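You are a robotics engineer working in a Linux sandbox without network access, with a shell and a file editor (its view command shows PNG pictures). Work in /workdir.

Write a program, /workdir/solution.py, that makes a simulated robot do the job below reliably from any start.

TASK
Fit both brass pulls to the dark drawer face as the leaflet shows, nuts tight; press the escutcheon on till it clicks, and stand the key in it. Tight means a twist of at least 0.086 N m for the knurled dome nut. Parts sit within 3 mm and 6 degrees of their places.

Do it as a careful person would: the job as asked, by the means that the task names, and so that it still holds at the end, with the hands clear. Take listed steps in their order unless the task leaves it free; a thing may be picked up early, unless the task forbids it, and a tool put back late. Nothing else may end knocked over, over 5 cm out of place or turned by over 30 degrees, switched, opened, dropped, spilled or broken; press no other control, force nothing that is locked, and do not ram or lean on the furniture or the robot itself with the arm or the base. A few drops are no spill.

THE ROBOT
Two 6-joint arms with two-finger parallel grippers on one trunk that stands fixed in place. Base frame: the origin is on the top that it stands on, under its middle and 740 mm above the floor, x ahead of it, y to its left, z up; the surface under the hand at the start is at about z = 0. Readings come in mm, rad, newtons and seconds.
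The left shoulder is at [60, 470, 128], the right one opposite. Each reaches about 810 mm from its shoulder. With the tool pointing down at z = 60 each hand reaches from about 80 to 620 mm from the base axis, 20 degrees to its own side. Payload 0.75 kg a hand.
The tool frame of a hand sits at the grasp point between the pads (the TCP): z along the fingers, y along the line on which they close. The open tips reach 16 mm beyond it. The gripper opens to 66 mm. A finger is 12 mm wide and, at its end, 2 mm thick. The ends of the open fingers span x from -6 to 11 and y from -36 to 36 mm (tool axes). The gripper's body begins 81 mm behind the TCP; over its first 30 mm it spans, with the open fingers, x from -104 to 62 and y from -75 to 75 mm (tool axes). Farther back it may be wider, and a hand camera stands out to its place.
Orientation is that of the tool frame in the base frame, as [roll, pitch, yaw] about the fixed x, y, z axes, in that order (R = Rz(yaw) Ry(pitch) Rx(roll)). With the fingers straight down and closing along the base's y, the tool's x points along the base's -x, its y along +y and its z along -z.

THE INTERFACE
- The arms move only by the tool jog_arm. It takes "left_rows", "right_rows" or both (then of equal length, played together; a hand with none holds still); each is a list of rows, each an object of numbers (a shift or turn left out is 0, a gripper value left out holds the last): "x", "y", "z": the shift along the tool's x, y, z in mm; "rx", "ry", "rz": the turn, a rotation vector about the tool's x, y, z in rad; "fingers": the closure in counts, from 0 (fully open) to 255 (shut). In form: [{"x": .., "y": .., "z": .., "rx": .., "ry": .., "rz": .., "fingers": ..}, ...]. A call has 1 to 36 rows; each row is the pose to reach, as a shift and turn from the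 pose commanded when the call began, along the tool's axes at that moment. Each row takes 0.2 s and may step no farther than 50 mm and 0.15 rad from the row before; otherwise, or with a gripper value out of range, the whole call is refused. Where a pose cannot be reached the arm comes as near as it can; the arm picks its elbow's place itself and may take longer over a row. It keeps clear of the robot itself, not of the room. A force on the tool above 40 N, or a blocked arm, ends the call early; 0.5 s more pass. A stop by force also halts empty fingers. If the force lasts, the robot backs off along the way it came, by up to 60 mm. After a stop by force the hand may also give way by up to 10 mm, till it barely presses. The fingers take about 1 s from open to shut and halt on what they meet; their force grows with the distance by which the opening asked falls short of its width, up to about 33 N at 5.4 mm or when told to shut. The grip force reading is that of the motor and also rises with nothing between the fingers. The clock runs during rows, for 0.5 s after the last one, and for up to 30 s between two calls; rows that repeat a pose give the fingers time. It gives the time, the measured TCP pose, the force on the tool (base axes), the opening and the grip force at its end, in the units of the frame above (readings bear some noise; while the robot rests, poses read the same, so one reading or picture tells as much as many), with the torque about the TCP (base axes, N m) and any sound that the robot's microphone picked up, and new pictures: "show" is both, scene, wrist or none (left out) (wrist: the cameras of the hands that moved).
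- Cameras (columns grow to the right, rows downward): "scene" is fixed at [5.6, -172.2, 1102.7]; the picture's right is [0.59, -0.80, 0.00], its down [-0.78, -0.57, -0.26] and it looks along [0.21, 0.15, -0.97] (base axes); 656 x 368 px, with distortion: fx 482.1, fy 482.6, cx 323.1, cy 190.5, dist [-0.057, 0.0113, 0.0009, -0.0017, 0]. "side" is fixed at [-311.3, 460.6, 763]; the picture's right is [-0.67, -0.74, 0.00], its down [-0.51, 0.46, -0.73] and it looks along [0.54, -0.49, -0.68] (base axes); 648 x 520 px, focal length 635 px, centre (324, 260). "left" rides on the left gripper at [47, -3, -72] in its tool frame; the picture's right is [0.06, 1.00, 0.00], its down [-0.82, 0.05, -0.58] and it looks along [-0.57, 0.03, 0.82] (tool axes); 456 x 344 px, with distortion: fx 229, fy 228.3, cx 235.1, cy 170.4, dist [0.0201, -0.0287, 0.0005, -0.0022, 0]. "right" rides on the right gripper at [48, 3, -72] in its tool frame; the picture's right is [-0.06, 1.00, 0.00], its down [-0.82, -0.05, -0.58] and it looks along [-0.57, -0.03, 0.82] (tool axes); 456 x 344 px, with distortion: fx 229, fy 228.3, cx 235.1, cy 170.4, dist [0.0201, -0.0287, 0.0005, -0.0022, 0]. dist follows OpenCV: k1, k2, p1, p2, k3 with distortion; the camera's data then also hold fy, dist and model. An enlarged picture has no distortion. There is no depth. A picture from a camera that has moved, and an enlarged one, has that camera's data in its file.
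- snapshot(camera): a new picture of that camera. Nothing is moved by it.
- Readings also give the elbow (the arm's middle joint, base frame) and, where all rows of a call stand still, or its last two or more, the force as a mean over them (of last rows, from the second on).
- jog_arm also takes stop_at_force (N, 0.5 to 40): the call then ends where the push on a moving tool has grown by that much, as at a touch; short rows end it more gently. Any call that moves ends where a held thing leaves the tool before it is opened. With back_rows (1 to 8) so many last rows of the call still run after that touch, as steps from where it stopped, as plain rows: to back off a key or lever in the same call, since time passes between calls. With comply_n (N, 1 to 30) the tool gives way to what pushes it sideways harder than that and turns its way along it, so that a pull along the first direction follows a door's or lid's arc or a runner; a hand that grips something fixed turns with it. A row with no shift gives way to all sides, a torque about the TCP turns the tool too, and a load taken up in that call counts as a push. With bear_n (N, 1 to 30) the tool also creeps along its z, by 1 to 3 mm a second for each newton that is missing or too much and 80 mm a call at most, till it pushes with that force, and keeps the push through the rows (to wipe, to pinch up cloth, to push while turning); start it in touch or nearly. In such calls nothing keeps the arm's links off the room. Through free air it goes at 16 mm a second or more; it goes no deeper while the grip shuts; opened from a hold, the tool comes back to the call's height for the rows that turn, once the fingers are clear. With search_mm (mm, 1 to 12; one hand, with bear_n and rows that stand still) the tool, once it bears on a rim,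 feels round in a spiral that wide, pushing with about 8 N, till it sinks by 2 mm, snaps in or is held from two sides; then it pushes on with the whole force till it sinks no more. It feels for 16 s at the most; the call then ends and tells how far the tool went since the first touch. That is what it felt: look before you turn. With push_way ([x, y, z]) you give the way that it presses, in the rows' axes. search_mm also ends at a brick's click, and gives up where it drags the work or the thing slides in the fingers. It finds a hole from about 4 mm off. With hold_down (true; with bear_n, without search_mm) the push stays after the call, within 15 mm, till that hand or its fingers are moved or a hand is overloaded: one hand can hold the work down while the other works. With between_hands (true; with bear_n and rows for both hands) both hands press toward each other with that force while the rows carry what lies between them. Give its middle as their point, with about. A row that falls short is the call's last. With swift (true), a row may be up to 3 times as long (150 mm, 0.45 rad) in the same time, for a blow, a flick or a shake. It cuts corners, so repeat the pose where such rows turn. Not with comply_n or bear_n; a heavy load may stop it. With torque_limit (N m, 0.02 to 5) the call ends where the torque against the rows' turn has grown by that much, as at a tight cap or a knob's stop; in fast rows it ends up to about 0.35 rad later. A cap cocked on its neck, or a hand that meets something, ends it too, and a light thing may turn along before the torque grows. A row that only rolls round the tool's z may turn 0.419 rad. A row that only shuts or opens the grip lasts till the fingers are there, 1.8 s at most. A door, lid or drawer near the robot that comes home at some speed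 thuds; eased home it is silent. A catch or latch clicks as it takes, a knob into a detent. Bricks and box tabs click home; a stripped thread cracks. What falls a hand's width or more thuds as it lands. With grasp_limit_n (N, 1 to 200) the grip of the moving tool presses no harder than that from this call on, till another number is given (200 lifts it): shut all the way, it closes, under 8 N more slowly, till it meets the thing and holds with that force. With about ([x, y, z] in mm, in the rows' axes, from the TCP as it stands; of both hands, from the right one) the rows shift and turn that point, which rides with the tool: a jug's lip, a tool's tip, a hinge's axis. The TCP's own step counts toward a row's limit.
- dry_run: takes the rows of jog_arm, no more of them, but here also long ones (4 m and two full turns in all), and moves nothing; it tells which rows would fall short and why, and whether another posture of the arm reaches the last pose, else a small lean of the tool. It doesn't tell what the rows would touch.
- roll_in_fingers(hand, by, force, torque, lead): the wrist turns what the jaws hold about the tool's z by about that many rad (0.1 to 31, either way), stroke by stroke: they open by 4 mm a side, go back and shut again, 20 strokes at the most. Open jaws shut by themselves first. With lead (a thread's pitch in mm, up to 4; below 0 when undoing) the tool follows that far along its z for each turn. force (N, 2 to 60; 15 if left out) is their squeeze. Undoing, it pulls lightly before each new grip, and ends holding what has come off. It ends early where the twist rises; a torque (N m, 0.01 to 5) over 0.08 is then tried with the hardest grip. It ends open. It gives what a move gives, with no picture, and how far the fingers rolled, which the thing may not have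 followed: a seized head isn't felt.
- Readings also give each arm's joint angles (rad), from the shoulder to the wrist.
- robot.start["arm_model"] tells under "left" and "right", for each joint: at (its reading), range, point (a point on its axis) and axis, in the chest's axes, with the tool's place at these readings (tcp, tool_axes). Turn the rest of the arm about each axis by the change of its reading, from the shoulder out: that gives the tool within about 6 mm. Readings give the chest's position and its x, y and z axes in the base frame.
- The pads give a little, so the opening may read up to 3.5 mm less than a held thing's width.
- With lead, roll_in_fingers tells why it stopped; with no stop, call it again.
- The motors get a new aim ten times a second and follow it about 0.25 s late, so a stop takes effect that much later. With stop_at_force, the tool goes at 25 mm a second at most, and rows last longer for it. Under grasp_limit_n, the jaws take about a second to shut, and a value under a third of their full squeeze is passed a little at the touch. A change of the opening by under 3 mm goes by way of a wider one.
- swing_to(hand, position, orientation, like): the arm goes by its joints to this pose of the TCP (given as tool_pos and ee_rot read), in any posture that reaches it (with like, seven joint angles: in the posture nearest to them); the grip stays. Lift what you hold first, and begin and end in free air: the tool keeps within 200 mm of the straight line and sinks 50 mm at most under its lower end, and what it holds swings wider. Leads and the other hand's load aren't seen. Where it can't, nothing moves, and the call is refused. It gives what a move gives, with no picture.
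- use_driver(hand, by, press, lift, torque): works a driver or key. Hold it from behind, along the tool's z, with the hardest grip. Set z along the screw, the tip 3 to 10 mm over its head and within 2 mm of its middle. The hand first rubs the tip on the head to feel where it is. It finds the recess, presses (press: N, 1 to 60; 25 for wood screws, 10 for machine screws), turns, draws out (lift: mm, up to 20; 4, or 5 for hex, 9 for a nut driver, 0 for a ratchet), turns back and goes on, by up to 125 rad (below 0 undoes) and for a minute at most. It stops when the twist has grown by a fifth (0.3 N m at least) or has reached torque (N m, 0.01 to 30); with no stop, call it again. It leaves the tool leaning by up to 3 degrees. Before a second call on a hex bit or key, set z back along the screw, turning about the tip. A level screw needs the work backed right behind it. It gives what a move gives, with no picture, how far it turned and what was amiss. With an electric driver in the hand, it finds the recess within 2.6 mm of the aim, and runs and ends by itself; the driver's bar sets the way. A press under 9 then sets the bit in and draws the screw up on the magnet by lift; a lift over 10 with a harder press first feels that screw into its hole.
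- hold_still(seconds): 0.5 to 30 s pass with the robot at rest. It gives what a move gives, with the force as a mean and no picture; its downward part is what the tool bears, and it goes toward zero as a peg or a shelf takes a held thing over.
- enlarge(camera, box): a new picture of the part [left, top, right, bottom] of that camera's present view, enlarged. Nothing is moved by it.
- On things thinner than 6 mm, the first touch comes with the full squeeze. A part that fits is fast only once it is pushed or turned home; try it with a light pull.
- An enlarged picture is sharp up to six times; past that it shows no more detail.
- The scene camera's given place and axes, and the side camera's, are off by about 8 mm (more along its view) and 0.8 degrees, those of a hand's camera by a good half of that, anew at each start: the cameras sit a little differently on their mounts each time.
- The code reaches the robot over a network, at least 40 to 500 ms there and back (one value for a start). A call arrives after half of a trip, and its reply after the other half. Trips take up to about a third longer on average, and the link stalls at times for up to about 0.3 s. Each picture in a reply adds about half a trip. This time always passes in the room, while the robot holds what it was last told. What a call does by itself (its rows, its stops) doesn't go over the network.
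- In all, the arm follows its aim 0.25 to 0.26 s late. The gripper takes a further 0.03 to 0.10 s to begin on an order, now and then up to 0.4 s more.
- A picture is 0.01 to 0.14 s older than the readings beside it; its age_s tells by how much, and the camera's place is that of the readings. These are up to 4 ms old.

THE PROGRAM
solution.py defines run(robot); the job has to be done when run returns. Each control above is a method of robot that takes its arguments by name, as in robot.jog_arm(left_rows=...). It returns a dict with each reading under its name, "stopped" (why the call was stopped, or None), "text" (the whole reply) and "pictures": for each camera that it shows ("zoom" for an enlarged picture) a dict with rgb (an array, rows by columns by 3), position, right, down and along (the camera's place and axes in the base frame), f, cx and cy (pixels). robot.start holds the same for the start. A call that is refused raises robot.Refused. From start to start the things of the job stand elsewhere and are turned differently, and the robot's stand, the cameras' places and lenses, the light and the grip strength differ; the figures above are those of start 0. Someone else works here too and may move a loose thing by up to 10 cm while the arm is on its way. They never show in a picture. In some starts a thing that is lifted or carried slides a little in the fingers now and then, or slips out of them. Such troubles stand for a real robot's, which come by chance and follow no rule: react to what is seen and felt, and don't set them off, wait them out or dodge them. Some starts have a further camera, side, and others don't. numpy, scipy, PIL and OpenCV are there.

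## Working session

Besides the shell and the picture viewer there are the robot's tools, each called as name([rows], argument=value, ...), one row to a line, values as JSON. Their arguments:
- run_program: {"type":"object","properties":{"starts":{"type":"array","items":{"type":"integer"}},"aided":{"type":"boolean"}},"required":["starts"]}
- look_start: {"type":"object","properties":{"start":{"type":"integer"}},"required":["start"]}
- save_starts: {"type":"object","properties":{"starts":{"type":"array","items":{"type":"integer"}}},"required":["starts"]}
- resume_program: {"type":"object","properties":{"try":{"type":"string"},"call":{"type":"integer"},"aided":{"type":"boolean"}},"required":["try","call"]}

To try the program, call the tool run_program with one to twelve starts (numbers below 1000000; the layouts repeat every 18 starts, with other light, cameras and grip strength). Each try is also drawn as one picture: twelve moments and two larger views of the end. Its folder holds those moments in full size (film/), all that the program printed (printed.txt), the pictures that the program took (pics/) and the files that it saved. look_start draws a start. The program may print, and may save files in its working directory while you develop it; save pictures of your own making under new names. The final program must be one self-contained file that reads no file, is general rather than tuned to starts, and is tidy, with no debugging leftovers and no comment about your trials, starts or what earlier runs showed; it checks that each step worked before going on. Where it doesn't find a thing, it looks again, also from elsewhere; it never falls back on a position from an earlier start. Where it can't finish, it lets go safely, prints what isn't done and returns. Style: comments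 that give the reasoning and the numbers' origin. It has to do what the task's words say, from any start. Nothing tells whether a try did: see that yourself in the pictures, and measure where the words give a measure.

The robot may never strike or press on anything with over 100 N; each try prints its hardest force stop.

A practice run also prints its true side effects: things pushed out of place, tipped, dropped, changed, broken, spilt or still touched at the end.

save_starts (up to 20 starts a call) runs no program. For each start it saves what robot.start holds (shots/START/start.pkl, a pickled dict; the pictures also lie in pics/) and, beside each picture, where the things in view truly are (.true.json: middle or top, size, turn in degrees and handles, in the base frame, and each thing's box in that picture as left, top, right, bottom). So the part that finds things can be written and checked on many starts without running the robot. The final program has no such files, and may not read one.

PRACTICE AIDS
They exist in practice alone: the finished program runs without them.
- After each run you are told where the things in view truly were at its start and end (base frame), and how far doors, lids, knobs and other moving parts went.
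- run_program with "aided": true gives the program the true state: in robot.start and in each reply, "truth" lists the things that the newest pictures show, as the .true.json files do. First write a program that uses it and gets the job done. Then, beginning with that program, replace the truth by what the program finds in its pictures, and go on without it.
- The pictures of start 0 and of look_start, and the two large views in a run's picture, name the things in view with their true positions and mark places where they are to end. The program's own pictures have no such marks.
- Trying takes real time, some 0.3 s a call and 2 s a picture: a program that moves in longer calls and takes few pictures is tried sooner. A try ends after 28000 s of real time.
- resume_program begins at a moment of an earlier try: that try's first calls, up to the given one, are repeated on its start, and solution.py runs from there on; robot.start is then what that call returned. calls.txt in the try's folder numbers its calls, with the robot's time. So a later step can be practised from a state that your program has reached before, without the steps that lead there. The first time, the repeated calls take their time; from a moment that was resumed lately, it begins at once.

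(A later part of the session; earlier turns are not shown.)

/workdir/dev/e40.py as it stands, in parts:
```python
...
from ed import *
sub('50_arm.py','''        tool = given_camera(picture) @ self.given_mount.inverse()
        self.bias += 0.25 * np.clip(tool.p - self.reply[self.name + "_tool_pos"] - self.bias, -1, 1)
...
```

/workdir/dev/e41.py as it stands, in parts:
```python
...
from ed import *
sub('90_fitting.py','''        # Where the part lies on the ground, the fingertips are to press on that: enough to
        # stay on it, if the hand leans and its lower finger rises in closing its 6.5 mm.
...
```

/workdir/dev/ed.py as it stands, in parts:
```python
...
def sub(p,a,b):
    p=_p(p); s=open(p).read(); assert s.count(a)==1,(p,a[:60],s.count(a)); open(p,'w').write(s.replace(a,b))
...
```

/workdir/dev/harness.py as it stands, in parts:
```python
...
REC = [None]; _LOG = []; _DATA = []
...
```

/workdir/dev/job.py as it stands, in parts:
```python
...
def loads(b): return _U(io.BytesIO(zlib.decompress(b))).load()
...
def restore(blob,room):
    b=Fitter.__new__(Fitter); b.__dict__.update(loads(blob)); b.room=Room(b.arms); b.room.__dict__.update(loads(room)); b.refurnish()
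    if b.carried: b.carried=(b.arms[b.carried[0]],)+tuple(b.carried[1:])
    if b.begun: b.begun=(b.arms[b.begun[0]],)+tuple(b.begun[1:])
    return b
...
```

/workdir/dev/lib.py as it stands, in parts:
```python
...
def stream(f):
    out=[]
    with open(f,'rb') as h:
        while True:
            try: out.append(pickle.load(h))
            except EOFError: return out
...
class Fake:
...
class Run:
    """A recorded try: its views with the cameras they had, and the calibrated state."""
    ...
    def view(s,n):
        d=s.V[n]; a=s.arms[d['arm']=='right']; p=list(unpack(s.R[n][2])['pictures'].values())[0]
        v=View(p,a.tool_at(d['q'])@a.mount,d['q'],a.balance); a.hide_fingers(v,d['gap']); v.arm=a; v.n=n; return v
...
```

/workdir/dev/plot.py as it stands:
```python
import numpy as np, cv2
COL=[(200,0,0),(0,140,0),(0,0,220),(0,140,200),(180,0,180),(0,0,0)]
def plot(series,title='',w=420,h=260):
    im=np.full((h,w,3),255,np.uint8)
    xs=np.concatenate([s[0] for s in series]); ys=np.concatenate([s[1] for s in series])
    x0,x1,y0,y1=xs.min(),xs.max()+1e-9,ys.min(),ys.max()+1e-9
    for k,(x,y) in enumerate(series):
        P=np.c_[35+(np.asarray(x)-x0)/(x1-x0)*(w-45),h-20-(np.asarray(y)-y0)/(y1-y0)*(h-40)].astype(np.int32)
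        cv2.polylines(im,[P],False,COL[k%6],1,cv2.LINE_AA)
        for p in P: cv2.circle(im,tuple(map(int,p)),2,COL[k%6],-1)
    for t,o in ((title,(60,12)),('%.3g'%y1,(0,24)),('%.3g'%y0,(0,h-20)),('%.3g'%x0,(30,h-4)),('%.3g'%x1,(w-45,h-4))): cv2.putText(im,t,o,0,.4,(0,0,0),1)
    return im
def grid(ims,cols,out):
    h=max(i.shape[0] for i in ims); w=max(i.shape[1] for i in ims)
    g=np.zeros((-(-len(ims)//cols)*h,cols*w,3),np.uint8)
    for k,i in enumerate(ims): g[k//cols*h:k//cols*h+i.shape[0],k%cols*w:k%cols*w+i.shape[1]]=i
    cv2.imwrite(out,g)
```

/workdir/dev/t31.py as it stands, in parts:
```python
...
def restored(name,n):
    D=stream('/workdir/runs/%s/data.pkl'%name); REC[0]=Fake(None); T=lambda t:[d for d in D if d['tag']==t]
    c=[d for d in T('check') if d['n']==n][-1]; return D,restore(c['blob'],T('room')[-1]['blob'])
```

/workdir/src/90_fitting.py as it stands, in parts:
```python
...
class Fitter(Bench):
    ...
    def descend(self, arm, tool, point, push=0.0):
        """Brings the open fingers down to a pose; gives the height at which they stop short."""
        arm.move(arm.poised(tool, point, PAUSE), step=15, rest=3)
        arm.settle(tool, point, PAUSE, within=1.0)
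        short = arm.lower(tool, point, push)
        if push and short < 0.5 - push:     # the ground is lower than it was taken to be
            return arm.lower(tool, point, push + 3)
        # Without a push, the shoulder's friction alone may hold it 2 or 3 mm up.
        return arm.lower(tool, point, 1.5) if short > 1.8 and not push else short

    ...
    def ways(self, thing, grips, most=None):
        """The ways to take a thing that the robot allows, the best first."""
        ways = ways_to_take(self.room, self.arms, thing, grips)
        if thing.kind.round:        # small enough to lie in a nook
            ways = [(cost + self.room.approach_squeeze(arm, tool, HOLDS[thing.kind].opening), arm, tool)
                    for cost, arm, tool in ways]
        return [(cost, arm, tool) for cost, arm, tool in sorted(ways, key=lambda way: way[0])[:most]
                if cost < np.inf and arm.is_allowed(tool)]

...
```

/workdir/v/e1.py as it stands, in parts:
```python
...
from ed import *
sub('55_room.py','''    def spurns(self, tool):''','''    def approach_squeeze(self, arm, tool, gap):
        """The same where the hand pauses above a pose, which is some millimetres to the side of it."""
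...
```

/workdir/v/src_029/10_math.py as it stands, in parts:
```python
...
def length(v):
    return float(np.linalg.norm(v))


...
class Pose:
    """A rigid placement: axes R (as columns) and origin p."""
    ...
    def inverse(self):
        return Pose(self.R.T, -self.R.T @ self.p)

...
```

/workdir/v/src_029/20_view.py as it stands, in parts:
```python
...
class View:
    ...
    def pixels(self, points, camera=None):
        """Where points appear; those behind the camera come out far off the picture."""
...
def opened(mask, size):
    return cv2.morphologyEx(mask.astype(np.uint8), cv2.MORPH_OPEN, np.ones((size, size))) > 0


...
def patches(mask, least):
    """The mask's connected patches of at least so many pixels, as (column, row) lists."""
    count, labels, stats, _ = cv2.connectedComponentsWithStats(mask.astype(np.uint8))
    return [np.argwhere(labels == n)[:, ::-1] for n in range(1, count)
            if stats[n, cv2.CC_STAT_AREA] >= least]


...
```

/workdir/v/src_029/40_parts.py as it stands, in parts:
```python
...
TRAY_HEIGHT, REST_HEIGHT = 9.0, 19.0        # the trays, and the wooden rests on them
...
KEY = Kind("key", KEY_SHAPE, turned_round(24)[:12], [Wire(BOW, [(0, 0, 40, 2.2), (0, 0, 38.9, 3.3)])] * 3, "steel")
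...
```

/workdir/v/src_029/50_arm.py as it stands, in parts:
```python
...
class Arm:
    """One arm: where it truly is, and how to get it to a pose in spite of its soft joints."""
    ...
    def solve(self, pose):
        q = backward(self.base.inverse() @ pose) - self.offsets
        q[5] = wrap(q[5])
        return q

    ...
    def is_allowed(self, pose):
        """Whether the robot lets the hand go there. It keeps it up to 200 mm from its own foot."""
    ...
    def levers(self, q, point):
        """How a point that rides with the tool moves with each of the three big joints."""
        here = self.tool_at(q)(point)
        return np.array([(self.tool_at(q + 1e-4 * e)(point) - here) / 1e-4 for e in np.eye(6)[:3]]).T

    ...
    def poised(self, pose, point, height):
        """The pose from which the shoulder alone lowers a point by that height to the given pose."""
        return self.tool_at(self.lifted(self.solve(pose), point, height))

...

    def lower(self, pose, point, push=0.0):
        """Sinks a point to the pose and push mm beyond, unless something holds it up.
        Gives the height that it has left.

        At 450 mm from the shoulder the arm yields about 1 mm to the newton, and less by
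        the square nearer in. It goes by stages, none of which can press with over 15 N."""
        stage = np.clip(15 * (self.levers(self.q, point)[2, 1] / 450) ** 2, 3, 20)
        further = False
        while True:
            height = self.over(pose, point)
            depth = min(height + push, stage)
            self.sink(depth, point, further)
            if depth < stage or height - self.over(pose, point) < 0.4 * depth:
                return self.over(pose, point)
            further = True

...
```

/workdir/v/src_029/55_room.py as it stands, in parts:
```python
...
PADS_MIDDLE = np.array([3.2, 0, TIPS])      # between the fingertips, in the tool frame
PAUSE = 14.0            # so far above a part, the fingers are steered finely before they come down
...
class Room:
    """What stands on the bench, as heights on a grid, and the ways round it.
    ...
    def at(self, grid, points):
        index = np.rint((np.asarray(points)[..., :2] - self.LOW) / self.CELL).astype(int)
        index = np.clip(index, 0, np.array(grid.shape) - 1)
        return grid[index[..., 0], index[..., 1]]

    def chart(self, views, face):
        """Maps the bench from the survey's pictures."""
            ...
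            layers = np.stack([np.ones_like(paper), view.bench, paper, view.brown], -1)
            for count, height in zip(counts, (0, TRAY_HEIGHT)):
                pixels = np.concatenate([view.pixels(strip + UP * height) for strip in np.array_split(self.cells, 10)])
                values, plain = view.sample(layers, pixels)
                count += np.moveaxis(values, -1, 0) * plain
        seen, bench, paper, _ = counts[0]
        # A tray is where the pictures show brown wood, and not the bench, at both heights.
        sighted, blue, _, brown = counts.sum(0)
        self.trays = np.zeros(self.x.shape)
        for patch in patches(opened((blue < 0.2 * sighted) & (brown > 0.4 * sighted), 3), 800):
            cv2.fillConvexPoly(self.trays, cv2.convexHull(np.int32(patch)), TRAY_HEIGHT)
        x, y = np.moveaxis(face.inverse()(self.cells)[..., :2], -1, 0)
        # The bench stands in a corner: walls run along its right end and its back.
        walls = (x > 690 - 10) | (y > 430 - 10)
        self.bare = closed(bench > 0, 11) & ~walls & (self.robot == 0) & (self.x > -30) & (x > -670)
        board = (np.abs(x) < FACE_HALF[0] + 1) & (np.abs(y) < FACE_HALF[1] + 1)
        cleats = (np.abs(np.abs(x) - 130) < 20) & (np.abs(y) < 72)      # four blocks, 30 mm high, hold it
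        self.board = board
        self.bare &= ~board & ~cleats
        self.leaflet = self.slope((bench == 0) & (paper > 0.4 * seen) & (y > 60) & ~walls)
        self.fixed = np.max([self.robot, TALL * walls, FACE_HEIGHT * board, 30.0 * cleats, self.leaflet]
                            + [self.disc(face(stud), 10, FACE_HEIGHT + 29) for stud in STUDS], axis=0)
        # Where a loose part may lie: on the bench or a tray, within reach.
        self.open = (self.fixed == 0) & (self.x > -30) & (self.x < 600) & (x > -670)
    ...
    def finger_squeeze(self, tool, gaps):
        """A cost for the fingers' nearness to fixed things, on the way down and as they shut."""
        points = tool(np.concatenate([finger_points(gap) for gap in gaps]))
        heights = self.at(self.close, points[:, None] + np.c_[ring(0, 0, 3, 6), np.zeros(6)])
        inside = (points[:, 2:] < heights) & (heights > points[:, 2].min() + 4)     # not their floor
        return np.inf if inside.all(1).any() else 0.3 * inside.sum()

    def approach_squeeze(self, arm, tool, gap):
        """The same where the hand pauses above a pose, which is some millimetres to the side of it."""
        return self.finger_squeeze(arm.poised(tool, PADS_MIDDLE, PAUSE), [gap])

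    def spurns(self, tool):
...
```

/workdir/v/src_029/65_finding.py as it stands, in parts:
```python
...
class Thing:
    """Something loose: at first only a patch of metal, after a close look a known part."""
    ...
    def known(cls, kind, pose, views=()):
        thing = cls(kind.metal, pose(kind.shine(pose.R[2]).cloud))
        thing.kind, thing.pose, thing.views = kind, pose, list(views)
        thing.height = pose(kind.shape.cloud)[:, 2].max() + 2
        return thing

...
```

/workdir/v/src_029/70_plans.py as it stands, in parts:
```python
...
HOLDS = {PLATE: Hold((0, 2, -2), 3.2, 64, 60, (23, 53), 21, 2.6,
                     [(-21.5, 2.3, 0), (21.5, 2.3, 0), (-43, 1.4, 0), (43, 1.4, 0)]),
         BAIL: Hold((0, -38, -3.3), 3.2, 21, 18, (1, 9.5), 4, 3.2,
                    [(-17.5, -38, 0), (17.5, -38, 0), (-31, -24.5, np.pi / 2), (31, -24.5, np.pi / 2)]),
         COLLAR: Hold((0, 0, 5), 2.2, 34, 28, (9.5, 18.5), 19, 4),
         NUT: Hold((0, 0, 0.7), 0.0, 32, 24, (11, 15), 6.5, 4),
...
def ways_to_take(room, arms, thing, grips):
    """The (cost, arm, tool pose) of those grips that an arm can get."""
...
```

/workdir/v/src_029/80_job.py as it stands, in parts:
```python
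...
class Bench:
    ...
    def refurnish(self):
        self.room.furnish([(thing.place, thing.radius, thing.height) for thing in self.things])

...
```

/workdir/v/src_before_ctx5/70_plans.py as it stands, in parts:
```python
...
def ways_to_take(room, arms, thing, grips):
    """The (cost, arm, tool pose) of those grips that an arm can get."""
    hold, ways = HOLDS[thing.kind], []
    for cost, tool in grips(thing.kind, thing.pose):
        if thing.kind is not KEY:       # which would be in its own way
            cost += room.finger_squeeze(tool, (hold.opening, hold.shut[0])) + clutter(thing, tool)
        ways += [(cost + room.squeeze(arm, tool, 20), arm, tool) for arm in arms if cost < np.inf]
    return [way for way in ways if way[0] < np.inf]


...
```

```bash
cd /workdir && cat dev/fits.py; cat dev/vv.py; sed -n 1,80p src/40_parts.py
```

```text
# fits.py RUN N,N,... [cols] [k]: pictures of the logged fits with their outlines
import sys; sys.path.insert(0,'dev')
from lib import *
K={k.name:k for k in HOLDS}
def outline(kind,pose,v):
    h,w=v.rgb.shape[:2]; px=np.stack(np.meshgrid(np.arange(0,w,1.5),np.arange(0,h,1.5)),-1).reshape(-1,2)
    c=v.pixels(pose(kind.shape.cloud)); px=px[np.all((px>c.min(0)-15)&(px<c.max(0)+15),1)]
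    if not len(px): return px
    m=miss_of(kind.shape,pose,v.camera,v.local_rays(px)); s=length(pose(kind.middle)-v.camera.p)/v.lens[0,0]
    return px[np.abs(m)<.5*s][::3]
if __name__=='__main__':
    ims=[]; k=float(sys.argv[3]) if len(sys.argv)>3 else 1
    for item in sys.argv[1].split('+'):
        name,ns=item.split(':'); r=Run(name)
        for n in map(int,ns.split(',')):
            v=r.view(n); f=[d for d in r.tagged('fit') if n in d['views'] and d['kind']]
            pts=[outline(K[f[-1]['kind']],Pose(f[-1]['R'],f[-1]['p']),v)] if f else []
            ims.append(show(v,pts,txt='%s %d %s'%(name,n,'%s %.2f'%(f[-1]['who'],f[-1]['score']) if f else ''),k=k))
    grid(ims,int(sys.argv[2]) if len(sys.argv)>2 else 3,'v/o.png')
# vv.py RUN:a-b+RUN:n [cols] [k]: the recorded views in those call ranges
import sys; sys.path.insert(0,'dev')
from lib import *
from fits import outline,K
ims=[]; k=float(sys.argv[3]) if len(sys.argv)>3 else 1
for item in sys.argv[1].split('+'):
    name,ns=item.split(':'); r=Run(name)
    for rg in ns.split(','):
        a,b=(list(map(int,rg.split('-')))*2)[:2]
        for n in sorted(r.V):
            if a<=n<=b:
                v=r.view(n); f=[d for d in r.tagged('fit') if n in d['views'] and d['kind']]
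                pts=[outline(K[f[-1]['kind']],Pose(f[-1]['R'],f[-1]['p']),v)] if f else []
                ims.append(show(v,pts,txt='%s %d %s'%(name,n,'%s %.2f'%(f[-1]['who'],f[-1]['score']) if f else ''),k=k))
grid(ims,int(sys.argv[2]) if len(sys.argv)>2 else 3,'v/o.png')


# ---------------------------------------------------------------- the work
# Sizes in mm, measured in enlarged pictures. The drawer face and the parts share their
# axes when fitted: x along the row of studs, y away from the robot, z up.

FACE_HEIGHT = 36.0
FACE_HALF = np.array([175.0, 52.0])
STUD_HEIGHT = 21.0
STUD = Lathe([(0, 0), (2.4, 0), (2.4, 20.2), (1.7, STUD_HEIGHT), (0, STUD_HEIGHT)])
STUDS = np.array([(x, 4.0, 0.0) for x in (-143, -67, 67, 143)])
KEYHOLE = np.array([0.0, 12.0, 0.0])
PIN_HEIGHT = 5.5
TRAY_HEIGHT, REST_HEIGHT = 9.0, 19.0        # the trays, and the wooden rests on them


class Kind:
    """A sort of part: its shape, and the attitudes that it may be found lying in.

    Metal seen at a grazing angle mirrors what is round it and loses its own colour.
    shining lists what still shows it, as seen from above, the side and below."""

    def __init__(self, name, shape, attitudes, shining=None, metal="brass"):
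        self.name, self.shape, self.attitudes, self.metal = name, shape, attitudes, metal
        self.shining = shining or [shape] * 3
        self.round = isinstance(shape, Lathe)
        self.middle = middle_of(shape)
        self.size = 2 * np.linalg.norm(shape.cloud - self.middle, axis=1).max()

    def shine(self, way):
        """What shines when seen from that direction, in the part's axes."""
        return self.shining[1 - round(unit(way)[2] / 1.4)]

    def misses(self, pose, camera, rays):
        """By how much a camera's rays miss the whole part, and what shines of it."""
        shine = self.shine(pose.inverse()(camera.p))
        whole = miss_of(self.shape, pose, camera, rays)
        return whole, whole if shine is self.shape else miss_of(shine, pose, camera, rays)

    def outline_miss(self, pose, camera, rays):
        """Either outline may show as an edge, so the nearer one counts."""
        whole, shine = self.misses(pose, camera, rays)
        return np.where(np.abs(whole) < np.abs(shine), whole, shine)

    def lowest(self, pose):
        return float(pose(self.shape.cloud)[:, 2].min())

    @cached_property
    def silhouettes(self):
        """(mm per cell, pattern per attitude) as seen from above. A pattern adds up to
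        1 over a band inside the outline and to -1 over a band outside it."""
        cell = float(np.clip(self.size / 60, 0.5, 1.2))
        half = int((self.size / 2 + 4) / cell)
        x, y = np.mgrid[-half:half + 1, -half:half + 1] * cell
        rays = unit(np.stack([x, y, np.full(x.shape, -2000.0)], -1)).reshape(-1, 3)
        patterns = []
        for axes in self.attitudes:
            shine = self.shine(axes[2])
            miss = shine.miss(middle_of(shine) + 2000 * axes[2], rays @ axes).reshape(x.shape)
            inside, outside = (miss < 0) & (miss > -5), (miss > 1) & (miss < 4)
            patterns.append(np.float32(inside / inside.sum() - outside / outside.sum()))
        return cell, patterns


def turned_round(count, attitude=np.eye(3)):
    return [turn(UP * 2 * np.pi * n / count) @ attitude for n in range(count)]


ON_NECK_AND_RIM, ON_SIDE, ON_HEAD = (turn(X_AXIS * np.radians(angle)) for angle in (48, 90, 180))

# Origin: on the underside, between the holes.
PLATE = Kind("backplate", Sheet(mirrored([
    (0, 28), (7, 25), (11, 19.6), (13, 19), (14.5, 19.5), (20.5, 23), (22, 23.2), (23, 22.3),
    (26.3, 16.5), (28, 14.8), (35, 13.2), (37, 13.2), (47, 17.4), (48.5, 17.1), (49.3, 15.8),
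    (47, 6), (52, 1), (52.2, 0), (52, -1), (46, -6), (46.7, -12.6), (46.2, -14), (45, -14.6),
    (36, -13), (31, -19), (29.7, -19.6), (28.5, -19.3), (20, -15), (14.8, -20.7),
    (13.5, -21.3), (6, -19), (0, -24)]), [ring(38, 0, 3), ring(-38, 0, 3)], 2.0), turned_round(36))
LUGS = [(x, y, 4.0) for x in (-29.5, 29.5) for y in (-4.2, 4.2)]
OVER = Pose(turn(Y_AXIS * np.pi), (0, 0, 2.0))      # a plate turned over has the same outline
```

```bash
cd /workdir && cat dev/t31.py | head -30; cat > dev/t63.py <<'EOF'
from lib import *
from t31 import restored
name,n,k=sys.argv[1],int(sys.argv[2]),int(sys.argv[3])
r=Run(name); b=restored(name,n); b=b[0] if isinstance(b,tuple) else b
v=r.view(k); c=np.array(sys.argv[4].split(','),float)
S=5; xs=c[0]+(np.arange(600)[::-1]-300)/S; ys=c[1]+(np.arange(600)[::-1]-300)/S
X,Y=np.meshgrid(xs,ys,indexing='ij'); ims=[]
for v in (r.view(int(k)) for k in sys.argv[3:4]+sys.argv[5:]):
  P=np.stack([X,Y,0*X+9],-1); px=v.pixels(P).astype(np.float32)
  im=cv2.remap(v.rgb,px,None,cv2.INTER_LINEAR)[:,:,::-1].copy()
  t=(b.room.at(b.room.close,P)>0).astype(np.uint8); e=t!=cv2.erode(t,np.ones((3,3),np.uint8)); im[e]=(0,255,0)
  im[::50,:]//=2; im[:,::50]//=2; ims.append(im)
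grid(ims,2,'v/o.png')
EOF
cd dev && python t63.py 029_start90 323 386 200,350 406 && cd .. && mv dev/v/o.png v/o.png 2>/dev/null; ls -la v/o.png
```

```text
from lib import *
exec(open('/workdir/dev/harness.py').read().split('_follow = Arm.follow')[0]); exec(open('/workdir/dev/job.py').read().split('RESUME=None')[0])
def restored(name,n):
    D=stream('/workdir/runs/%s/data.pkl'%name); REC[0]=Fake(None); T=lambda t:[d for d in D if d['tag']==t]
    c=[d for d in T('check') if d['n']==n][-1]; return D,restore(c['blob'],T('room')[-1]['blob'])Traceback (most recent call last):
  File "/workdir/dev/t63.py", line 11, in <module>
    t=(b.room.at(b.room.close,P)>0).astype(np.uint8); e=t!=cv2.erode(t,np.ones((3,3),np.uint8)); im[e]=(0,255,0)
       ^^^^^^
AttributeError: 'list' object has no attribute 'room'
ls: cannot access 'v/o.png': No such file or directory
```

```bash
cd /workdir && sed -i 's/b=b\[0\] if isinstance(b,tuple) else b/b=b[1]/' dev/t63.py && python dev/t63.py 029_start90 323 386 200,350 406
```

```text
(no output)
```

View /workdir/v/o.png

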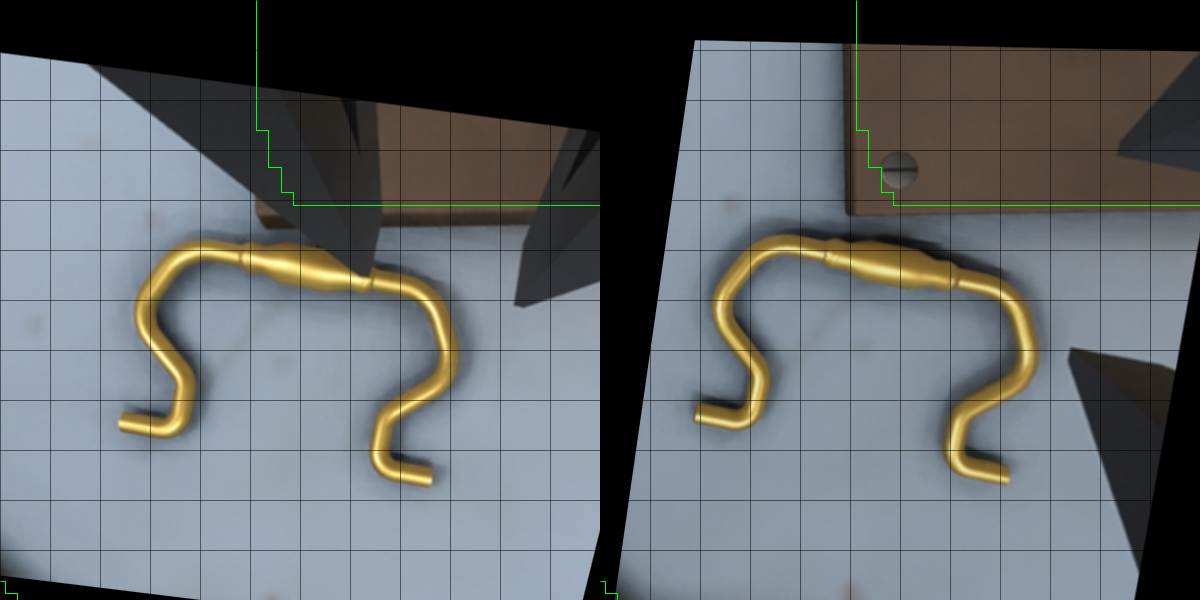

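```bash
cd /workdir && cat > dev/t64.py <<'EOF'
from lib import *
r=Run(sys.argv[1])
for rg in sys.argv[2:]:
  a,b=map(int,rg.split('-'))
  for n in range(a,b+1):
    name,kw,rep=r.R[n]
    if 'left_tool_pos' in rep:
        rows=kw.get('left_rows',[{}]); print(n,name,len(rows),{k:round(v,2) for k,v in rows[-1].items()},np.array(rep['left_tool_pos']),np.array(rep['left_ee_rot']),rep['left_contact_force'],rep['left_finger_gap'],rep['left_gripper_force'],(rep['stopped'] or '')[:40])
EOF
python dev/t64.py 029_start90 772-779 836-841
cat > dev/t65.py <<'EOF'
from lib import *
from t31 import loads
ims=[]
for f in sorted(glob.glob('/workdir/runs/02[589]_start*/data.pkl')):
    D=stream(f); T=lambda t:[d for d in D if d['tag']==t]
    room=loads(T('room')[-1]['blob']); face=Pose(*T('state')[0]['face']); R=Room.__new__(Room)
    t=room['trays']>0; s=f.split('/')[-2]
    out=[]
    for p in patches(t,100):
        P=np.c_[p[:,1]*2.5-300,p[:,0]*2.5-900,np.zeros(len(p))]; L=face.inverse()(P)[:,:2]
        lo,hi=L.min(0),L.max(0); out.append('x%4.0f..%4.0f y%4.0f..%4.0f f%.2f'%(lo[0],hi[0],lo[1],hi[1],len(p)*6.25/np.prod(hi-lo+2.5)))
    print(s[-3:],int(s.split('start')[1])%18,'|',' | '.join(out))
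EOF
python dev/t65.py
```

```text
772 jog_arm 4 {'x': 0.92, 'y': -2.35, 'z': 3.73, 'rx': 0.02, 'ry': 0.01, 'rz': 0.0} [189.5 332.7  18.1] [ 3.05 -0.04  1.17] [-1.3, 0.9, 2.3] 21.0 0.0 
773 jog_arm 4 {'x': 1.03, 'y': -2.62, 'z': 4.14, 'rx': 0.02, 'ry': 0.01, 'rz': 0.0} [189.1 333.9  16.4] [ 3.07 -0.05  1.17] [-3.1, 5.3, 12.0] 21.5 0.7 
774 jog_arm 3 {'x': 0.47, 'y': -1.21, 'z': 1.94, 'rx': 0.01, 'ry': 0.01, 'rz': 0.0} [189.3 333.7  16.3] [ 3.07 -0.05  1.17] [-6.1, 7.5, 24.5] 22.0 1.7 
775 jog_arm 2 {'x': 0.0, 'y': 0.0, 'z': 0.0, 'rx': 0.0, 'ry': 0.0, 'rz': 0.0, 'fingers': 255} [184.  335.7  15.9] [ 3.1  -0.06  1.17] [0.3, 1.1, 2.2] 10.6 0.0 stopped in row 1 (left hand): the force 
776 jog_arm 8 {'x': 5.75, 'y': 3.5, 'z': -76.14, 'rx': 0.0, 'ry': 0.01, 'rz': -0.02} [185.5 335.9  93.1] [ 3.1  -0.07  1.19] [0.3, -0.6, 1.9] 10.8 0.0 
777 swing_to 1 {} [185.5 335.9  93. ] [ 3.1  -0.07  1.19] [0.5, -1.2, -0.2] 10.8 0.1 
778 swing_to 1 {} [185.5 335.9  93. ] [ 3.1  -0.07  1.19] [1.0, -0.2, 0.1] 10.8 0.1 
779 jog_arm 2 {'x': 0.0, 'y': 0.0, 'z': 0.0, 'rx': 0.0, 'ry': 0.0, 'rz': 0.0, 'fingers': 0} [185.2 336.4  93.2] [ 3.1  -0.07  1.19] [-1.8, 2.7, -0.8] 66.2 0.1 
836 jog_arm 4 {'x': 1.75, 'y': -2.84, 'z': 4.8, 'rx': 0.02, 'ry': 0.02, 'rz': 0.0} [181.6 336.3  16.5] [ 3.06 -0.04  1.33] [-1.7, 2.0, 3.6] 21.4 0.1 
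837 jog_arm 3 {'x': 1.13, 'y': -1.84, 'z': 3.15, 'rx': 0.01, 'ry': 0.01, 'rz': 0.0} [181.9 336.2  16.3] [ 3.07 -0.04  1.33] [-5.1, 5.3, 19.0] 21.7 1.3 
838 jog_arm 2 {'x': 0.0, 'y': 0.0, 'z': 0.0, 'rx': 0.0, 'ry': 0.0, 'rz': 0.0, 'fingers': 255} [176.  337.7  15.8] [ 3.09 -0.04  1.33] [1.0, 0.1, 2.0] 9.0 0.0 stopped in row 1 (left hand): the force 
839 jog_arm 8 {'x': 3.55, 'y': 8.73, 'z': -107.35, 'rx': -0.02, 'ry': 0.0, 'rz': -0.01} [175.7 338.8 117.6] [ 3.09 -0.06  1.33] [0.9, 0.6, -4.2] 9.2 0.1 
840 swing_to 1 {} [175.5 339.1 118. ] [ 3.09 -0.06  1.33] [-0.2, -0.1, -0.7] 9.2 0.1 
841 swing_to 1 {} [175.5 339.1 118. ] [ 3.09 -0.06  1.33] [-0.4, 0.1, -1.0] 9.2 0.0 
t37 1 | x 334.. 435 y-534..-417 f0.72 | x-455..-206 y -94.. 116 f0.97 | x 204.. 404 y -89..  90 f0.98 | x-596..-336 y 171.. 388 f0.68 | x -78..  67 y 297.. 378 f0.65
t38 2 | x -11.. 175 y-566..-432 f0.29 | x 308.. 406 y-505..-391 f0.78 | x-455..-206 y -94.. 115 f0.98 | x 205.. 404 y -88..  90 f0.98 | x-596..-336 y 171.. 385 f0.68 | x  82.. 204 y 264.. 384 f0.56
t39 3 | x -51.. 156 y-620..-472 f0.43 | x 279.. 387 y-588..-420 f0.79 | x-454..-206 y -93.. 115 f0.99 | x 206.. 404 y -88..  90 f0.98 | x-588..-335 y 173.. 390 f0.68
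t40 4 | x 251.. 362 y-626..-419 f0.75 | x-870..-709 y-211..-126 f0.83 | x-455..-204 y -94.. 116 f0.97 | x 205.. 406 y -90..  91 f0.97 | x-602..-335 y 171.. 389 f0.67 | x-202.. -28 y 422.. 535 f0.43
t41 5 | x 282.. 375 y-552..-390 f0.81 | x-453..-205 y -95.. 116 f0.97 | x 206.. 406 y -90..  91 f0.97 | x-593..-335 y 171.. 385 f0.68 | x-132..  64 y 398.. 532 f0.35
t42 6 | x -11.. 186 y-618..-465 f0.33 | x 308.. 404 y-548..-419 f0.75 | x-454..-206 y -93.. 116 f0.97 | x 206.. 405 y -90..  90 f0.96 | x-593..-335 y 172.. 390 f0.67 | x  63.. 187 y 247.. 384 f0.41
t44 8 | x-872..-704 y-243..-124 f0.76 | x-454..-206 y -94.. 116 f0.97 | x 205.. 406 y -90..  90 f0.96 | x-591..-336 y 171.. 387 f0.68
t45 9 | x 311.. 407 y-517..-387 f0.76 | x-455..-205 y -93.. 116 f0.97 | x 205.. 403 y -90..  91 f0.97 | x-595..-335 y 172.. 386 f0.69
t46 10 | x 262.. 360 y-606..-416 f0.78 | x-454..-205 y -93.. 116 f0.97 | x 206.. 405 y -89..  90 f0.97 | x-592..-335 y 171.. 387 f0.68
t49 13 | x-809..-709 y-233..-124 f0.70 | x-456..-206 y -99.. 116 f0.96 | x 205.. 405 y -90..  91 f0.97 | x-593..-336 y 171.. 387 f0.68 | x -38.. 125 y 297.. 361 f0.70 | x 145.. 255 y 308.. 380 f0.88
t51 15 | x 309.. 416 y-611..-419 f0.78 | x-455..-206 y-101.. 116 f0.95 | x 205.. 404 y -89..  91 f0.97 | x-592..-334 y 173.. 389 f0.68
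t52 16 | x  22.. 205 y-565..-426 f0.29 | x 341.. 440 y-529..-389 f0.80 | x-456..-204 y -95.. 117 f0.97 | x 204.. 406 y -91..  92 f0.96 | x-587..-334 y 171.. 385 f0.65
t53 17 | x 239.. 329 y-540..-388 f0.83 | x-869..-739 y-186.. -89 f0.74 | x-455..-204 y -94.. 115 f0.97 | x 207.. 404 y -89..  90 f0.97 | x-588..-335 y 174.. 388 f0.70
t54 0 | x-124..  94 y-618..-469 f0.48 | x 215.. 274 y-580..-415 f0.76 | x-454..-205 y -94.. 115 f0.98 | x 206.. 405 y -89..  90 f0.97 | x-588..-332 y 174.. 390 f0.69 | x -85..  72 y 242.. 313 f0.61
t59 5 | x 267.. 378 y-566..-389 f0.74 | x-827..-707 y-173.. -89 f0.81 | x-453..-205 y -95.. 115 f0.97 | x 206.. 405 y -90..  89 f0.97 | x-594..-334 y 172.. 386 f0.69
t61 7 | x-119.. 103 y-620..-469 f0.31 | x 209.. 269 y-565..-415 f0.79 | x-795..-687 y-171.. -43 f0.51 | x-455..-204 y -93.. 115 f0.98 | x 205.. 404 y -88..  90 f0.98 | x-591..-335 y 171.. 390 f0.68 | x  57.. 167 y 285.. 341 f0.86
t62 8 | x-840..-700 y-230..-121 f0.75 | x-454..-205 y -95.. 117 f0.97 | x 205.. 405 y -90..  90 f0.97 | x-589..-334 y 172.. 388 f0.67
t65 11 | x 309.. 422 y-591..-418 f0.72 | x-455..-206 y -93.. 116 f0.97 | x 205.. 406 y -88..  90 f0.97 | x-596..-336 y 172.. 389 f0.70 | x -10.. 157 y 297.. 366 f0.72
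t66 12 | x 328.. 447 y-594..-420 f0.75 | x-455..-205 y-100.. 116 f0.95 | x 205.. 405 y -89..  91 f0.96 | x-605..-335 y 171.. 385 f0.65 | x -80.. 120 y 262.. 322 f0.72 | x  -3.. 165 y 450.. 536 f0.67
t68 14 | x 279.. 387 y-550..-412 f0.77 | x-854..-711 y-257..-127 f0.66 | x-454..-208 y -94.. 114 f0.98 | x 206.. 405 y -88..  88 f0.99 | x-594..-337 y 172.. 389 f0.69 | x -68.. 109 y 419.. 534 f0.68
t77 5 | x 248.. 369 y-561..-389 f0.72 | x-828..-702 y-168.. -87 f0.81 | x-454..-205 y -94.. 116 f0.97 | x 206.. 405 y -89..  90 f0.97 | x-594..-336 y 172.. 385 f0.69
t84 12 | x  18.. 206 y-613..-463 f0.35 | x 326.. 456 y-606..-424 f0.74 | x-456..-205 y-100.. 116 f0.96 | x 205.. 405 y -88..  91 f0.97 | x-591..-335 y 173.. 389 f0.65 | x -90..  34 y 268.. 332 f0.72
100 10 | x 270.. 368 y-604..-472 f0.80 | x-454..-205 y -93.. 116 f0.97 | x 207.. 403 y -88..  89 f0.97 | x-589..-336 y 171.. 387 f0.68
102 12 | x  15.. 208 y-614..-459 f0.46 | x 318.. 449 y-601..-424 f0.73 | x-455..-204 y -99.. 116 f0.96 | x 204.. 406 y -89..  91 f0.97 | x-597..-334 y 171.. 386 f0.66 | x -82.. 125 y 266.. 328 f0.72
103 13 | x 272.. 326 y-567..-427 f0.76 | x-454..-205 y-102.. 116 f0.96 | x 206.. 405 y -90..  90 f0.97 | x-592..-335 y 171.. 387 f0.69 | x 151.. 266 y 307.. 374 f0.85
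105 15 | x 314.. 417 y-599..-419 f0.81 | x-455..-206 y-102.. 116 f0.95 | x 205.. 406 y -89..  90 f0.97 | x-595..-334 y 173.. 387 f0.68
106 16 | x 344.. 441 y-525..-388 f0.81 | x-457..-205 y -96.. 116 f0.97 | x 203.. 405 y -90..  91 f0.96 | x-595..-335 y 173.. 385 f0.65 | x-152..  55 y 264.. 343 f0.60 | x -35..  68 y 472.. 575 f0.69
t90 0 | x 210.. 264 y-572..-412 f0.80 | x-811..-682 y-193.. -51 f0.55 | x-455..-204 y -94.. 117 f0.97 | x 205.. 404 y -89..  91 f0.97 | x-588..-333 y 172.. 388 f0.69 | x -91..  70 y 246.. 312 f0.64
t91 1 | x 337.. 436 y-540..-417 f0.74 | x-454..-203 y -94.. 117 f0.97 | x 205.. 407 y -89..  90 f0.97 | x-600..-335 y 171.. 388 f0.70 | x -80.. 108 y 295.. 375 f0.65
t92 2 | x 308.. 402 y-501..-389 f0.79 | x-455..-206 y -95.. 115 f0.97 | x 205.. 406 y -89..  90 f0.98 | x-597..-334 y 172.. 388 f0.68
t93 3 | x 281.. 381 y-583..-418 f0.81 | x-454..-206 y -93.. 115 f0.98 | x 208.. 404 y -88..  90 f0.99 | x-590..-335 y 173.. 390 f0.69 | x-103..  57 y 261.. 329 f0.62
t94 4 | x 256.. 359 y-621..-417 f0.76 | x -33.. 159 y-600..-462 f0.26 | x-864..-707 y-248..-115 f0.73 | x-455..-203 y -94.. 116 f0.97 | x 205.. 407 y -90..  91 f0.96 | x-639..-336 y 172.. 384 f0.65
t96 6 | x  -8.. 180 y-601..-464 f0.27 | x 306.. 401 y-559..-417 f0.80 | x-455..-206 y -93.. 116 f0.96 | x 206.. 405 y -90..  90 f0.96 | x-592..-334 y 172.. 390 f0.67
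```

```bash
cd /workdir && cat > dev/e42.py <<'EOF'
import sys; sys.path.insert(0,'dev')
from ed import *
sub('55_room.py','''        self.trays = np.zeros(self.x.shape)
        for patch in patches(opened((blue < 0.2 * sighted) & (brown > 0.4 * sighted), 3), 800):
            cv2.fillConvexPoly(self.trays, cv2.convexHull(np.int32(patch)), TRAY_HEIGHT)
        x, y = np.moveaxis(face.inverse()(self.cells)[..., :2], -1, 0)
''','''        self.trays = np.zeros(self.x.shape)
        cells = face.inverse()(self.cells)[..., :2]
        for patch in patches(opened((blue < 0.2 * sighted) & (brown > 0.4 * sighted), 3), 800):
            # Its corners blur, but it is a rectangle that lies square to the drawer face.
            low, high = np.percentile(cells[patch[:, 1], patch[:, 0]], (1, 99), axis=0)
            self.trays[np.all((cells > low - 4) & (cells < high + 4), axis=-1)] = TRAY_HEIGHT
        x, y = np.moveaxis(cells, -1, 0)
''')
sub('55_room.py','''        """The same where the hand pauses above a pose, which is some millimetres to the side of it."""
        return self.finger_squeeze(arm.poised(tool, PADS_MIDDLE, PAUSE), [gap])
''','''        """The same on the slanting way down to a pose: where the hand pauses, and halfway down a tray's edge."""
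        return max(self.finger_squeeze(arm.poised(tool, PADS_MIDDLE, height), [gap])
                   for height in (PAUSE, TRAY_HEIGHT / 2))
''')
sub('90_fitting.py','''        if thing.kind.round:        # small enough to lie in a nook
''','''        if thing.kind is not KEY:       # which would be in its own way
''')
sub('50_arm.py','''    def lower(self, pose, point, push=0.0):
        """Sinks a point to the pose and push mm beyond, unless something holds it up.
        Gives the height that it has left.

        At 450 mm from the shoulder the arm yields about 1 mm to the newton, and less by
        the square nearer in. It goes by stages, none of which can press with over 15 N."""
        stage = np.clip(15 * (self.levers(self.q, point)[2, 1] / 450) ** 2, 3, 20)
''','''    def give(self, point):
        """How far a point yields to a newton: about 1 mm at 450 mm from the shoulder,
        and less by the square nearer in."""
        return (self.levers(self.q, point)[2, 1] / 450) ** 2

    def lower(self, pose, point, push=0.0):
        """Sinks a point to the pose and push mm beyond, unless something holds it up; gives
        the height that it has left. It goes by stages, each of which presses with about 15 N."""
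        stage = np.clip(15 * self.give(point), 3, 20)
''')
sub('90_fitting.py','''        short = arm.lower(tool, point, push)
        if push and short < 0.5 - push:     # the ground is lower than it was taken to be
            return arm.lower(tool, point, push + 3)
''','''        push = min(push, 9 * arm.give(point))       # pressed much harder, the pads stick on the ground
        short = arm.lower(tool, point, push)
        if push and short < -0.8 * push:            # the ground is lower than it was taken to be
            return arm.lower(tool, point, 2 * push)
''')
EOF
python dev/e42.py; cat > dev/t66.py <<'EOF'
from lib import *
for name in sys.argv[1:]:
    r=Run(name); ks=[k for k in sorted(r.V) if k<r.learned_at and not len(r.V[k]['args'])][:16]
    room=Room(r.arms); room.chart([r.view(k) for k in ks],r.face); out=[]
    for p in patches(room.trays>0,100):
        L=r.face.inverse()(room.cells[p[:,1],p[:,0]])[:,:2]; lo,hi=L.mean(0)-L.std(0)*3**.5,L.mean(0)+L.std(0)*3**.5
        if hi[1]>-300 and lo[1]<200: out.append('x%4.0f..%4.0f y%4.0f..%4.0f'%(lo[0],hi[0],lo[1],hi[1]))
    print(name,' | '.join(out))
EOF
python dev/t66.py 029_start90 029_start91 029_start92 029_start93 029_start94 029_start102 029_start103 029_start105 029_start106 028_start61 028_start53; cat dev/t27.py | head -40
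```

```text
029_start90 x-812..-681 y-194.. -50 | x-456..-204 y -95.. 117 | x 205.. 406 y -90..  92 | x-582..-336 y 181.. 385
029_start91 x-455..-205 y -95.. 118 | x 203.. 407 y -91..  92 | x-594..-337 y 180.. 384
029_start92 x-456..-205 y -95.. 116 | x 204.. 406 y -90..  93 | x-588..-338 y 182.. 384
029_start93 x-455..-205 y -94.. 116 | x 205.. 407 y -89..  91 | x-587..-337 y 182.. 387
029_start94 x-863..-704 y-247..-114 | x-454..-204 y -95.. 117 | x 204.. 407 y -90..  92 | x-623..-339 y 181.. 381
029_start102 x-456..-204 y -95.. 117 | x 203.. 407 y -90..  92 | x-592..-336 y 179.. 382
029_start103 x-455..-205 y -96.. 117 | x 204.. 406 y -90..  91 | x-586..-338 y 180.. 384
029_start105 x-456..-204 y -95.. 117 | x 203.. 406 y -90..  92 | x-587..-338 y 180.. 384
029_start106 x-457..-205 y -95.. 117 | x 203.. 407 y -91..  92 | x-583..-338 y 180.. 380
028_start61 x-796..-686 y-170.. -42 | x-455..-203 y -97.. 118 | x 204.. 407 y -89..  91 | x-584..-334 y 181.. 384
028_start53 x-871..-737 y-184.. -86 | x-454..-205 y -95.. 117 | x 204.. 405 y -91..  91 | x-584..-337 y 183.. 384
# offline planner test: real charts, truth poses, teleporting arms
from lib import *
import lib,time
from truth import things
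def tele(s,*poses,**k):
    for p in poses: s.q=np.clip(s.solve(p),LOWEST,HIGHEST)
Arm.move=tele
def true_pose(kind,t,rng):
    yaw=np.radians(t['yaw']); tilt=np.radians(t['tilt']); c=np.array(t['centre'])
    if kind.round: R=turn(UP*rng.uniform(0,6.3))@turn(X_AXIS*tilt)
    else: R=turn(UP*yaw)@turn(Y_AXIS*tilt*(kind is not KEY)*rng.choice([-1,1]))
    return placed(R,kind.middle,c-(UP*2 if kind is PLATE else 0))
def bench_of(name):
    r=Run(name); b=Fitter(Fake(r.start)); b.arms=r.arms; b.face=r.face
    V=[r.view(n) for n in r.V if n<=r.learned_at][:16]; b.room.chart(V,b.face); return r,b
if __name__=='__main__':
  for name in LOOKS[int(sys.argv[1]):int(sys.argv[2])]:
    r,b=bench_of(name); rng=np.random.default_rng(1); t0=time.time(); G=b.face@level(round((b.face.p[0]-15)/50)*50+15,round(b.face.p[1]/50)*50,36,-np.pi/2).inverse()
    b.things=[Thing.known(NAMES[t['name']],G@true_pose(NAMES[t['name']],t,rng)) for t in things(r.n) if t['name'] in NAMES]; b.refurnish()
    b.seats={kind:[b.face.moved(b.face.R@at) for at in places] for kind,places in SEATS.items()}; print('--',name,b.face.p[:2])
    def go(arm,pose,what):
        try: b.use(arm); b.room.go(arm,pose)
        except Trouble as e: print('[NOWAY %s %s]'%(what,pose.p.round()),end=' '); tele(arm,pose)
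    for kind in SEATS:
        for _ in range(14):
            if not b.seats[kind]: break
            th=b.find(kind); ways=ways_to_take(b.room,b.arms,th,square_grips); plan=direct_plan(b.room,th,ways,b.seats[kind])
            if th.pose and not th.next:
                for a in sorted(b.arms,key=lambda a:length(a.shoulder-th.place)):
                    P=viewpoints(b.room,a,th.place,th.size)
                    if P: go(a,P[0],'view'); go(a,P[1],'view'); break
                else: print('[NOVIEW]',end=' ')
            if plan:
                c,a,tool,seat=plan; go(a,tool,'pick'); b.things.remove(th); b.refurnish(); go(a,seating(a,kind,tool.inverse()@th.pose,seat),'seat'); b.seats[kind].remove(seat); print('%s:%s%.1f'%(kind.name[:2],a.name[0],c)+('(t%.0f)'%(180-tool.tilt*57.3) if kind is KEY else ''),end=' ')
            else:
                ways=ways or ways_to_take(b.room,b.arms,th,tipped_grips)
                try: a,i,place=resting_plan(b.room,b.arms,kind,[(c,a,t.inverse()@th.pose) for c,a,t in ways],b.seats[kind])
                except Trouble as e: print('[%s %s %s]'%(kind.name,th.place.round(),e),end=' '); b.things.remove(th); b.seats[kind].pop(); continue
                tool=ways[i][2]; go(a,tool,'pick'); b.things.remove(th); b.refurnish(); go(a,place,'put'); n=Thing.known(kind,fallen(kind,place@tool.inverse()@th.pose)); n.next=True; b.things.append(n); b.refurnish()
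                print('<%s %s t%.0f(%.0f)>%d,%d t%.0f(%.0f)>'%(kind.name[:2],a.name[0],th.pose.tilt*57.3,180-tool.tilt*57.3,*n.place[:2],n.pose.tilt*57.3,180-place.tilt*57.3),end=' ')
```

```bash
cd /workdir && cat > dev/t67.py <<'EOF'
from lib import *
from t31 import restore,REC
K={k.name:k for k in HOLDS}
def allowed(s,pose):
    q=s.solve(pose); return length((pose.p-s.shoulder)[:2])>160
Arm.is_allowed=allowed
for pat in sys.argv[1:]:
  for f in sorted(glob.glob('/workdir/runs/%s/data.pkl'%pat)):
    name=f.split('/')[-2]; r=Run(name); REC[0]=Fake(None); T=r.tagged
    b=restore(T('check')[0]['blob'],T('room')[-1]['blob']); old=b.room.trays
    ks=[k for k in sorted(r.V) if k<r.learned_at and not len(r.V[k]['args'])][:16]
    room=Room(r.arms); room.chart([r.view(k) for k in ks],r.face); new=room.trays; seen=[]
    for d in T('fit'):
        if d['who']!='pick' or d['kind']=='key' or any(length(d['p']-p)<3 for p in seen): continue
        seen.append(d['p']); th=Thing.known(K[d['kind']],Pose(d['R'],d['p'])); res=[]
        for trays in (old,new):
            b.room.trays=trays; b.things=[]; b.refurnish()
            for g in (square_grips,tipped_grips):
                if trays is old:
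                    w=ways_to_take(b.room,b.arms,th,g)
                    if th.kind.round: w=[(c+b.room.finger_squeeze(a.poised(t,PADS_MIDDLE,PAUSE),[HOLDS[th.kind].opening]),a,t) for c,a,t in w]
                    w=sorted([x for x in w if x[0]<np.inf and x[1].is_allowed(x[2])],key=lambda x:x[0])
                else: w=b.ways(th,g)
                if w: break
            res.append((g.__name__[:3],len(w),w[0][0] if w else 99,th.pose.inverse()(w[0][2](PADS_MIDDLE)).round()[:2] if w else np.zeros(2),180-w[0][2].tilt*57.3 if w else 0))
        if res[0][0]!=res[1][0] or abs(res[0][2]-res[1][2])>1 or not res[1][1]:
            print(name[-3:],d['n'],d['kind'][:4],d['p'].round(),'t%.0f'%(th.pose.tilt*57.3),*['| %s n%d c%.1f at%s t%.0f'%x for x in res],flush=True)
    del r
EOF
(python dev/t67.py '029_start*' > v/t67a.txt 2>&1 &) ; timeout 560 python dev/t67.py '028_start*' > v/t67b.txt 2>&1; sleep 5; cat v/t67a.txt v/t67b.txt
```

```text
100 669 nut [383. -26.  -1.] t0 | squ n2 c7.8 at[ 3. -0.] t-0 | squ n2 c11.4 at[ 3. -0.] t-0
103 779 nut [ 114. -331.   -3.] t0 | tip n0 c99.0 at[0. 0.] t0 | tip n0 c99.0 at[0. 0.] t0
106 392 bail [109. 311.   3.] t3 | squ n2 c3.0 at[ -0. -38.] t3 | squ n2 c5.4 at[ -0. -38.] t3
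t90 243 back [268.  43.  36.] t0 | squ n4 c3.9 at[-0.  2.] t0 | squ n4 c7.8 at[-0.  2.] t0
t90 568 bail [170. 359.   3.] t2 | squ n1 c10.0 at[  0. -38.] t2 | tip n34 c2.3 at[ 31. -27.] t12
t90 675 bail [167. 365.   3.] t2 | squ n2 c3.5 at[  0. -38.] t2 | squ n2 c7.6 at[  0. -38.] t2
t90 1471 nut [382. -81.  -1.] t1 | squ n2 c14.6 at[ 3. -0.] t-0 | squ n2 c19.4 at[ 3. -0.] t-0
t52 428 bail [108. 309.   2.] t5 | squ n1 c3.0 at[  0. -38.] t5 | squ n1 c5.7 at[  0. -38.] t5
t54 259 bail [169. 355.   2.] t3 | squ n2 c7.0 at[  0. -38.] t3 | tip n49 c2.3 at[ 31. -27.] t11
t54 440 bail [165. 357.   2.] t3 | squ n2 c3.7 at[ -0. -38.] t3 | squ n2 c9.7 at[ -0. -38.] t3
t54 1021 nut [381. -82.  -0.] t0 | squ n1 c16.4 at[3. 0.] t-0 | squ n1 c21.5 at[3. 0.] t-0
t59 401 coll [ 207. -471.   -1.] t0 | tip n0 c99.0 at[0. 0.] t0 | tip n0 c99.0 at[0. 0.] t0
t59 554 coll [347. -89.  -0.] t0 | tip n0 c99.0 at[0. 0.] t0 | tip n0 c99.0 at[0. 0.] t0
t61 656 nut [  42. -327.   -2.] t0 | tip n0 c99.0 at[0. 0.] t0 | tip n0 c99.0 at[0. 0.] t0
t62 782 nut [381. -59.  -1.] t0 | tip n0 c99.0 at[0. 0.] t0 | tip n0 c99.0 at[0. 0.] t0
t65 520 nut [ 129. -353.   -1.] t0 | tip n0 c99.0 at[0. 0.] t0 | tip n0 c99.0 at[0. 0.] t0
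t66 457 bail [162. 333.   3.] t3 | squ n1 c8.7 at[  0. -38.] t3 | squ n2 c5.1 at[  0. -38.] t3
t77 409 coll [ 207. -471.    0.] t0 | tip n0 c99.0 at[0. 0.] t0 | tip n0 c99.0 at[0. 0.] t0
t77 582 coll [346. -89.  -1.] t0 | tip n0 c99.0 at[0. 0.] t0 | tip n0 c99.0 at[0. 0.] t0
t84 658 nut [275. -92.  -0.] t0 | squ n1 c5.1 at[-0.  3.] t-0 | squ n1 c6.9 at[-0.  3.] t-0
```

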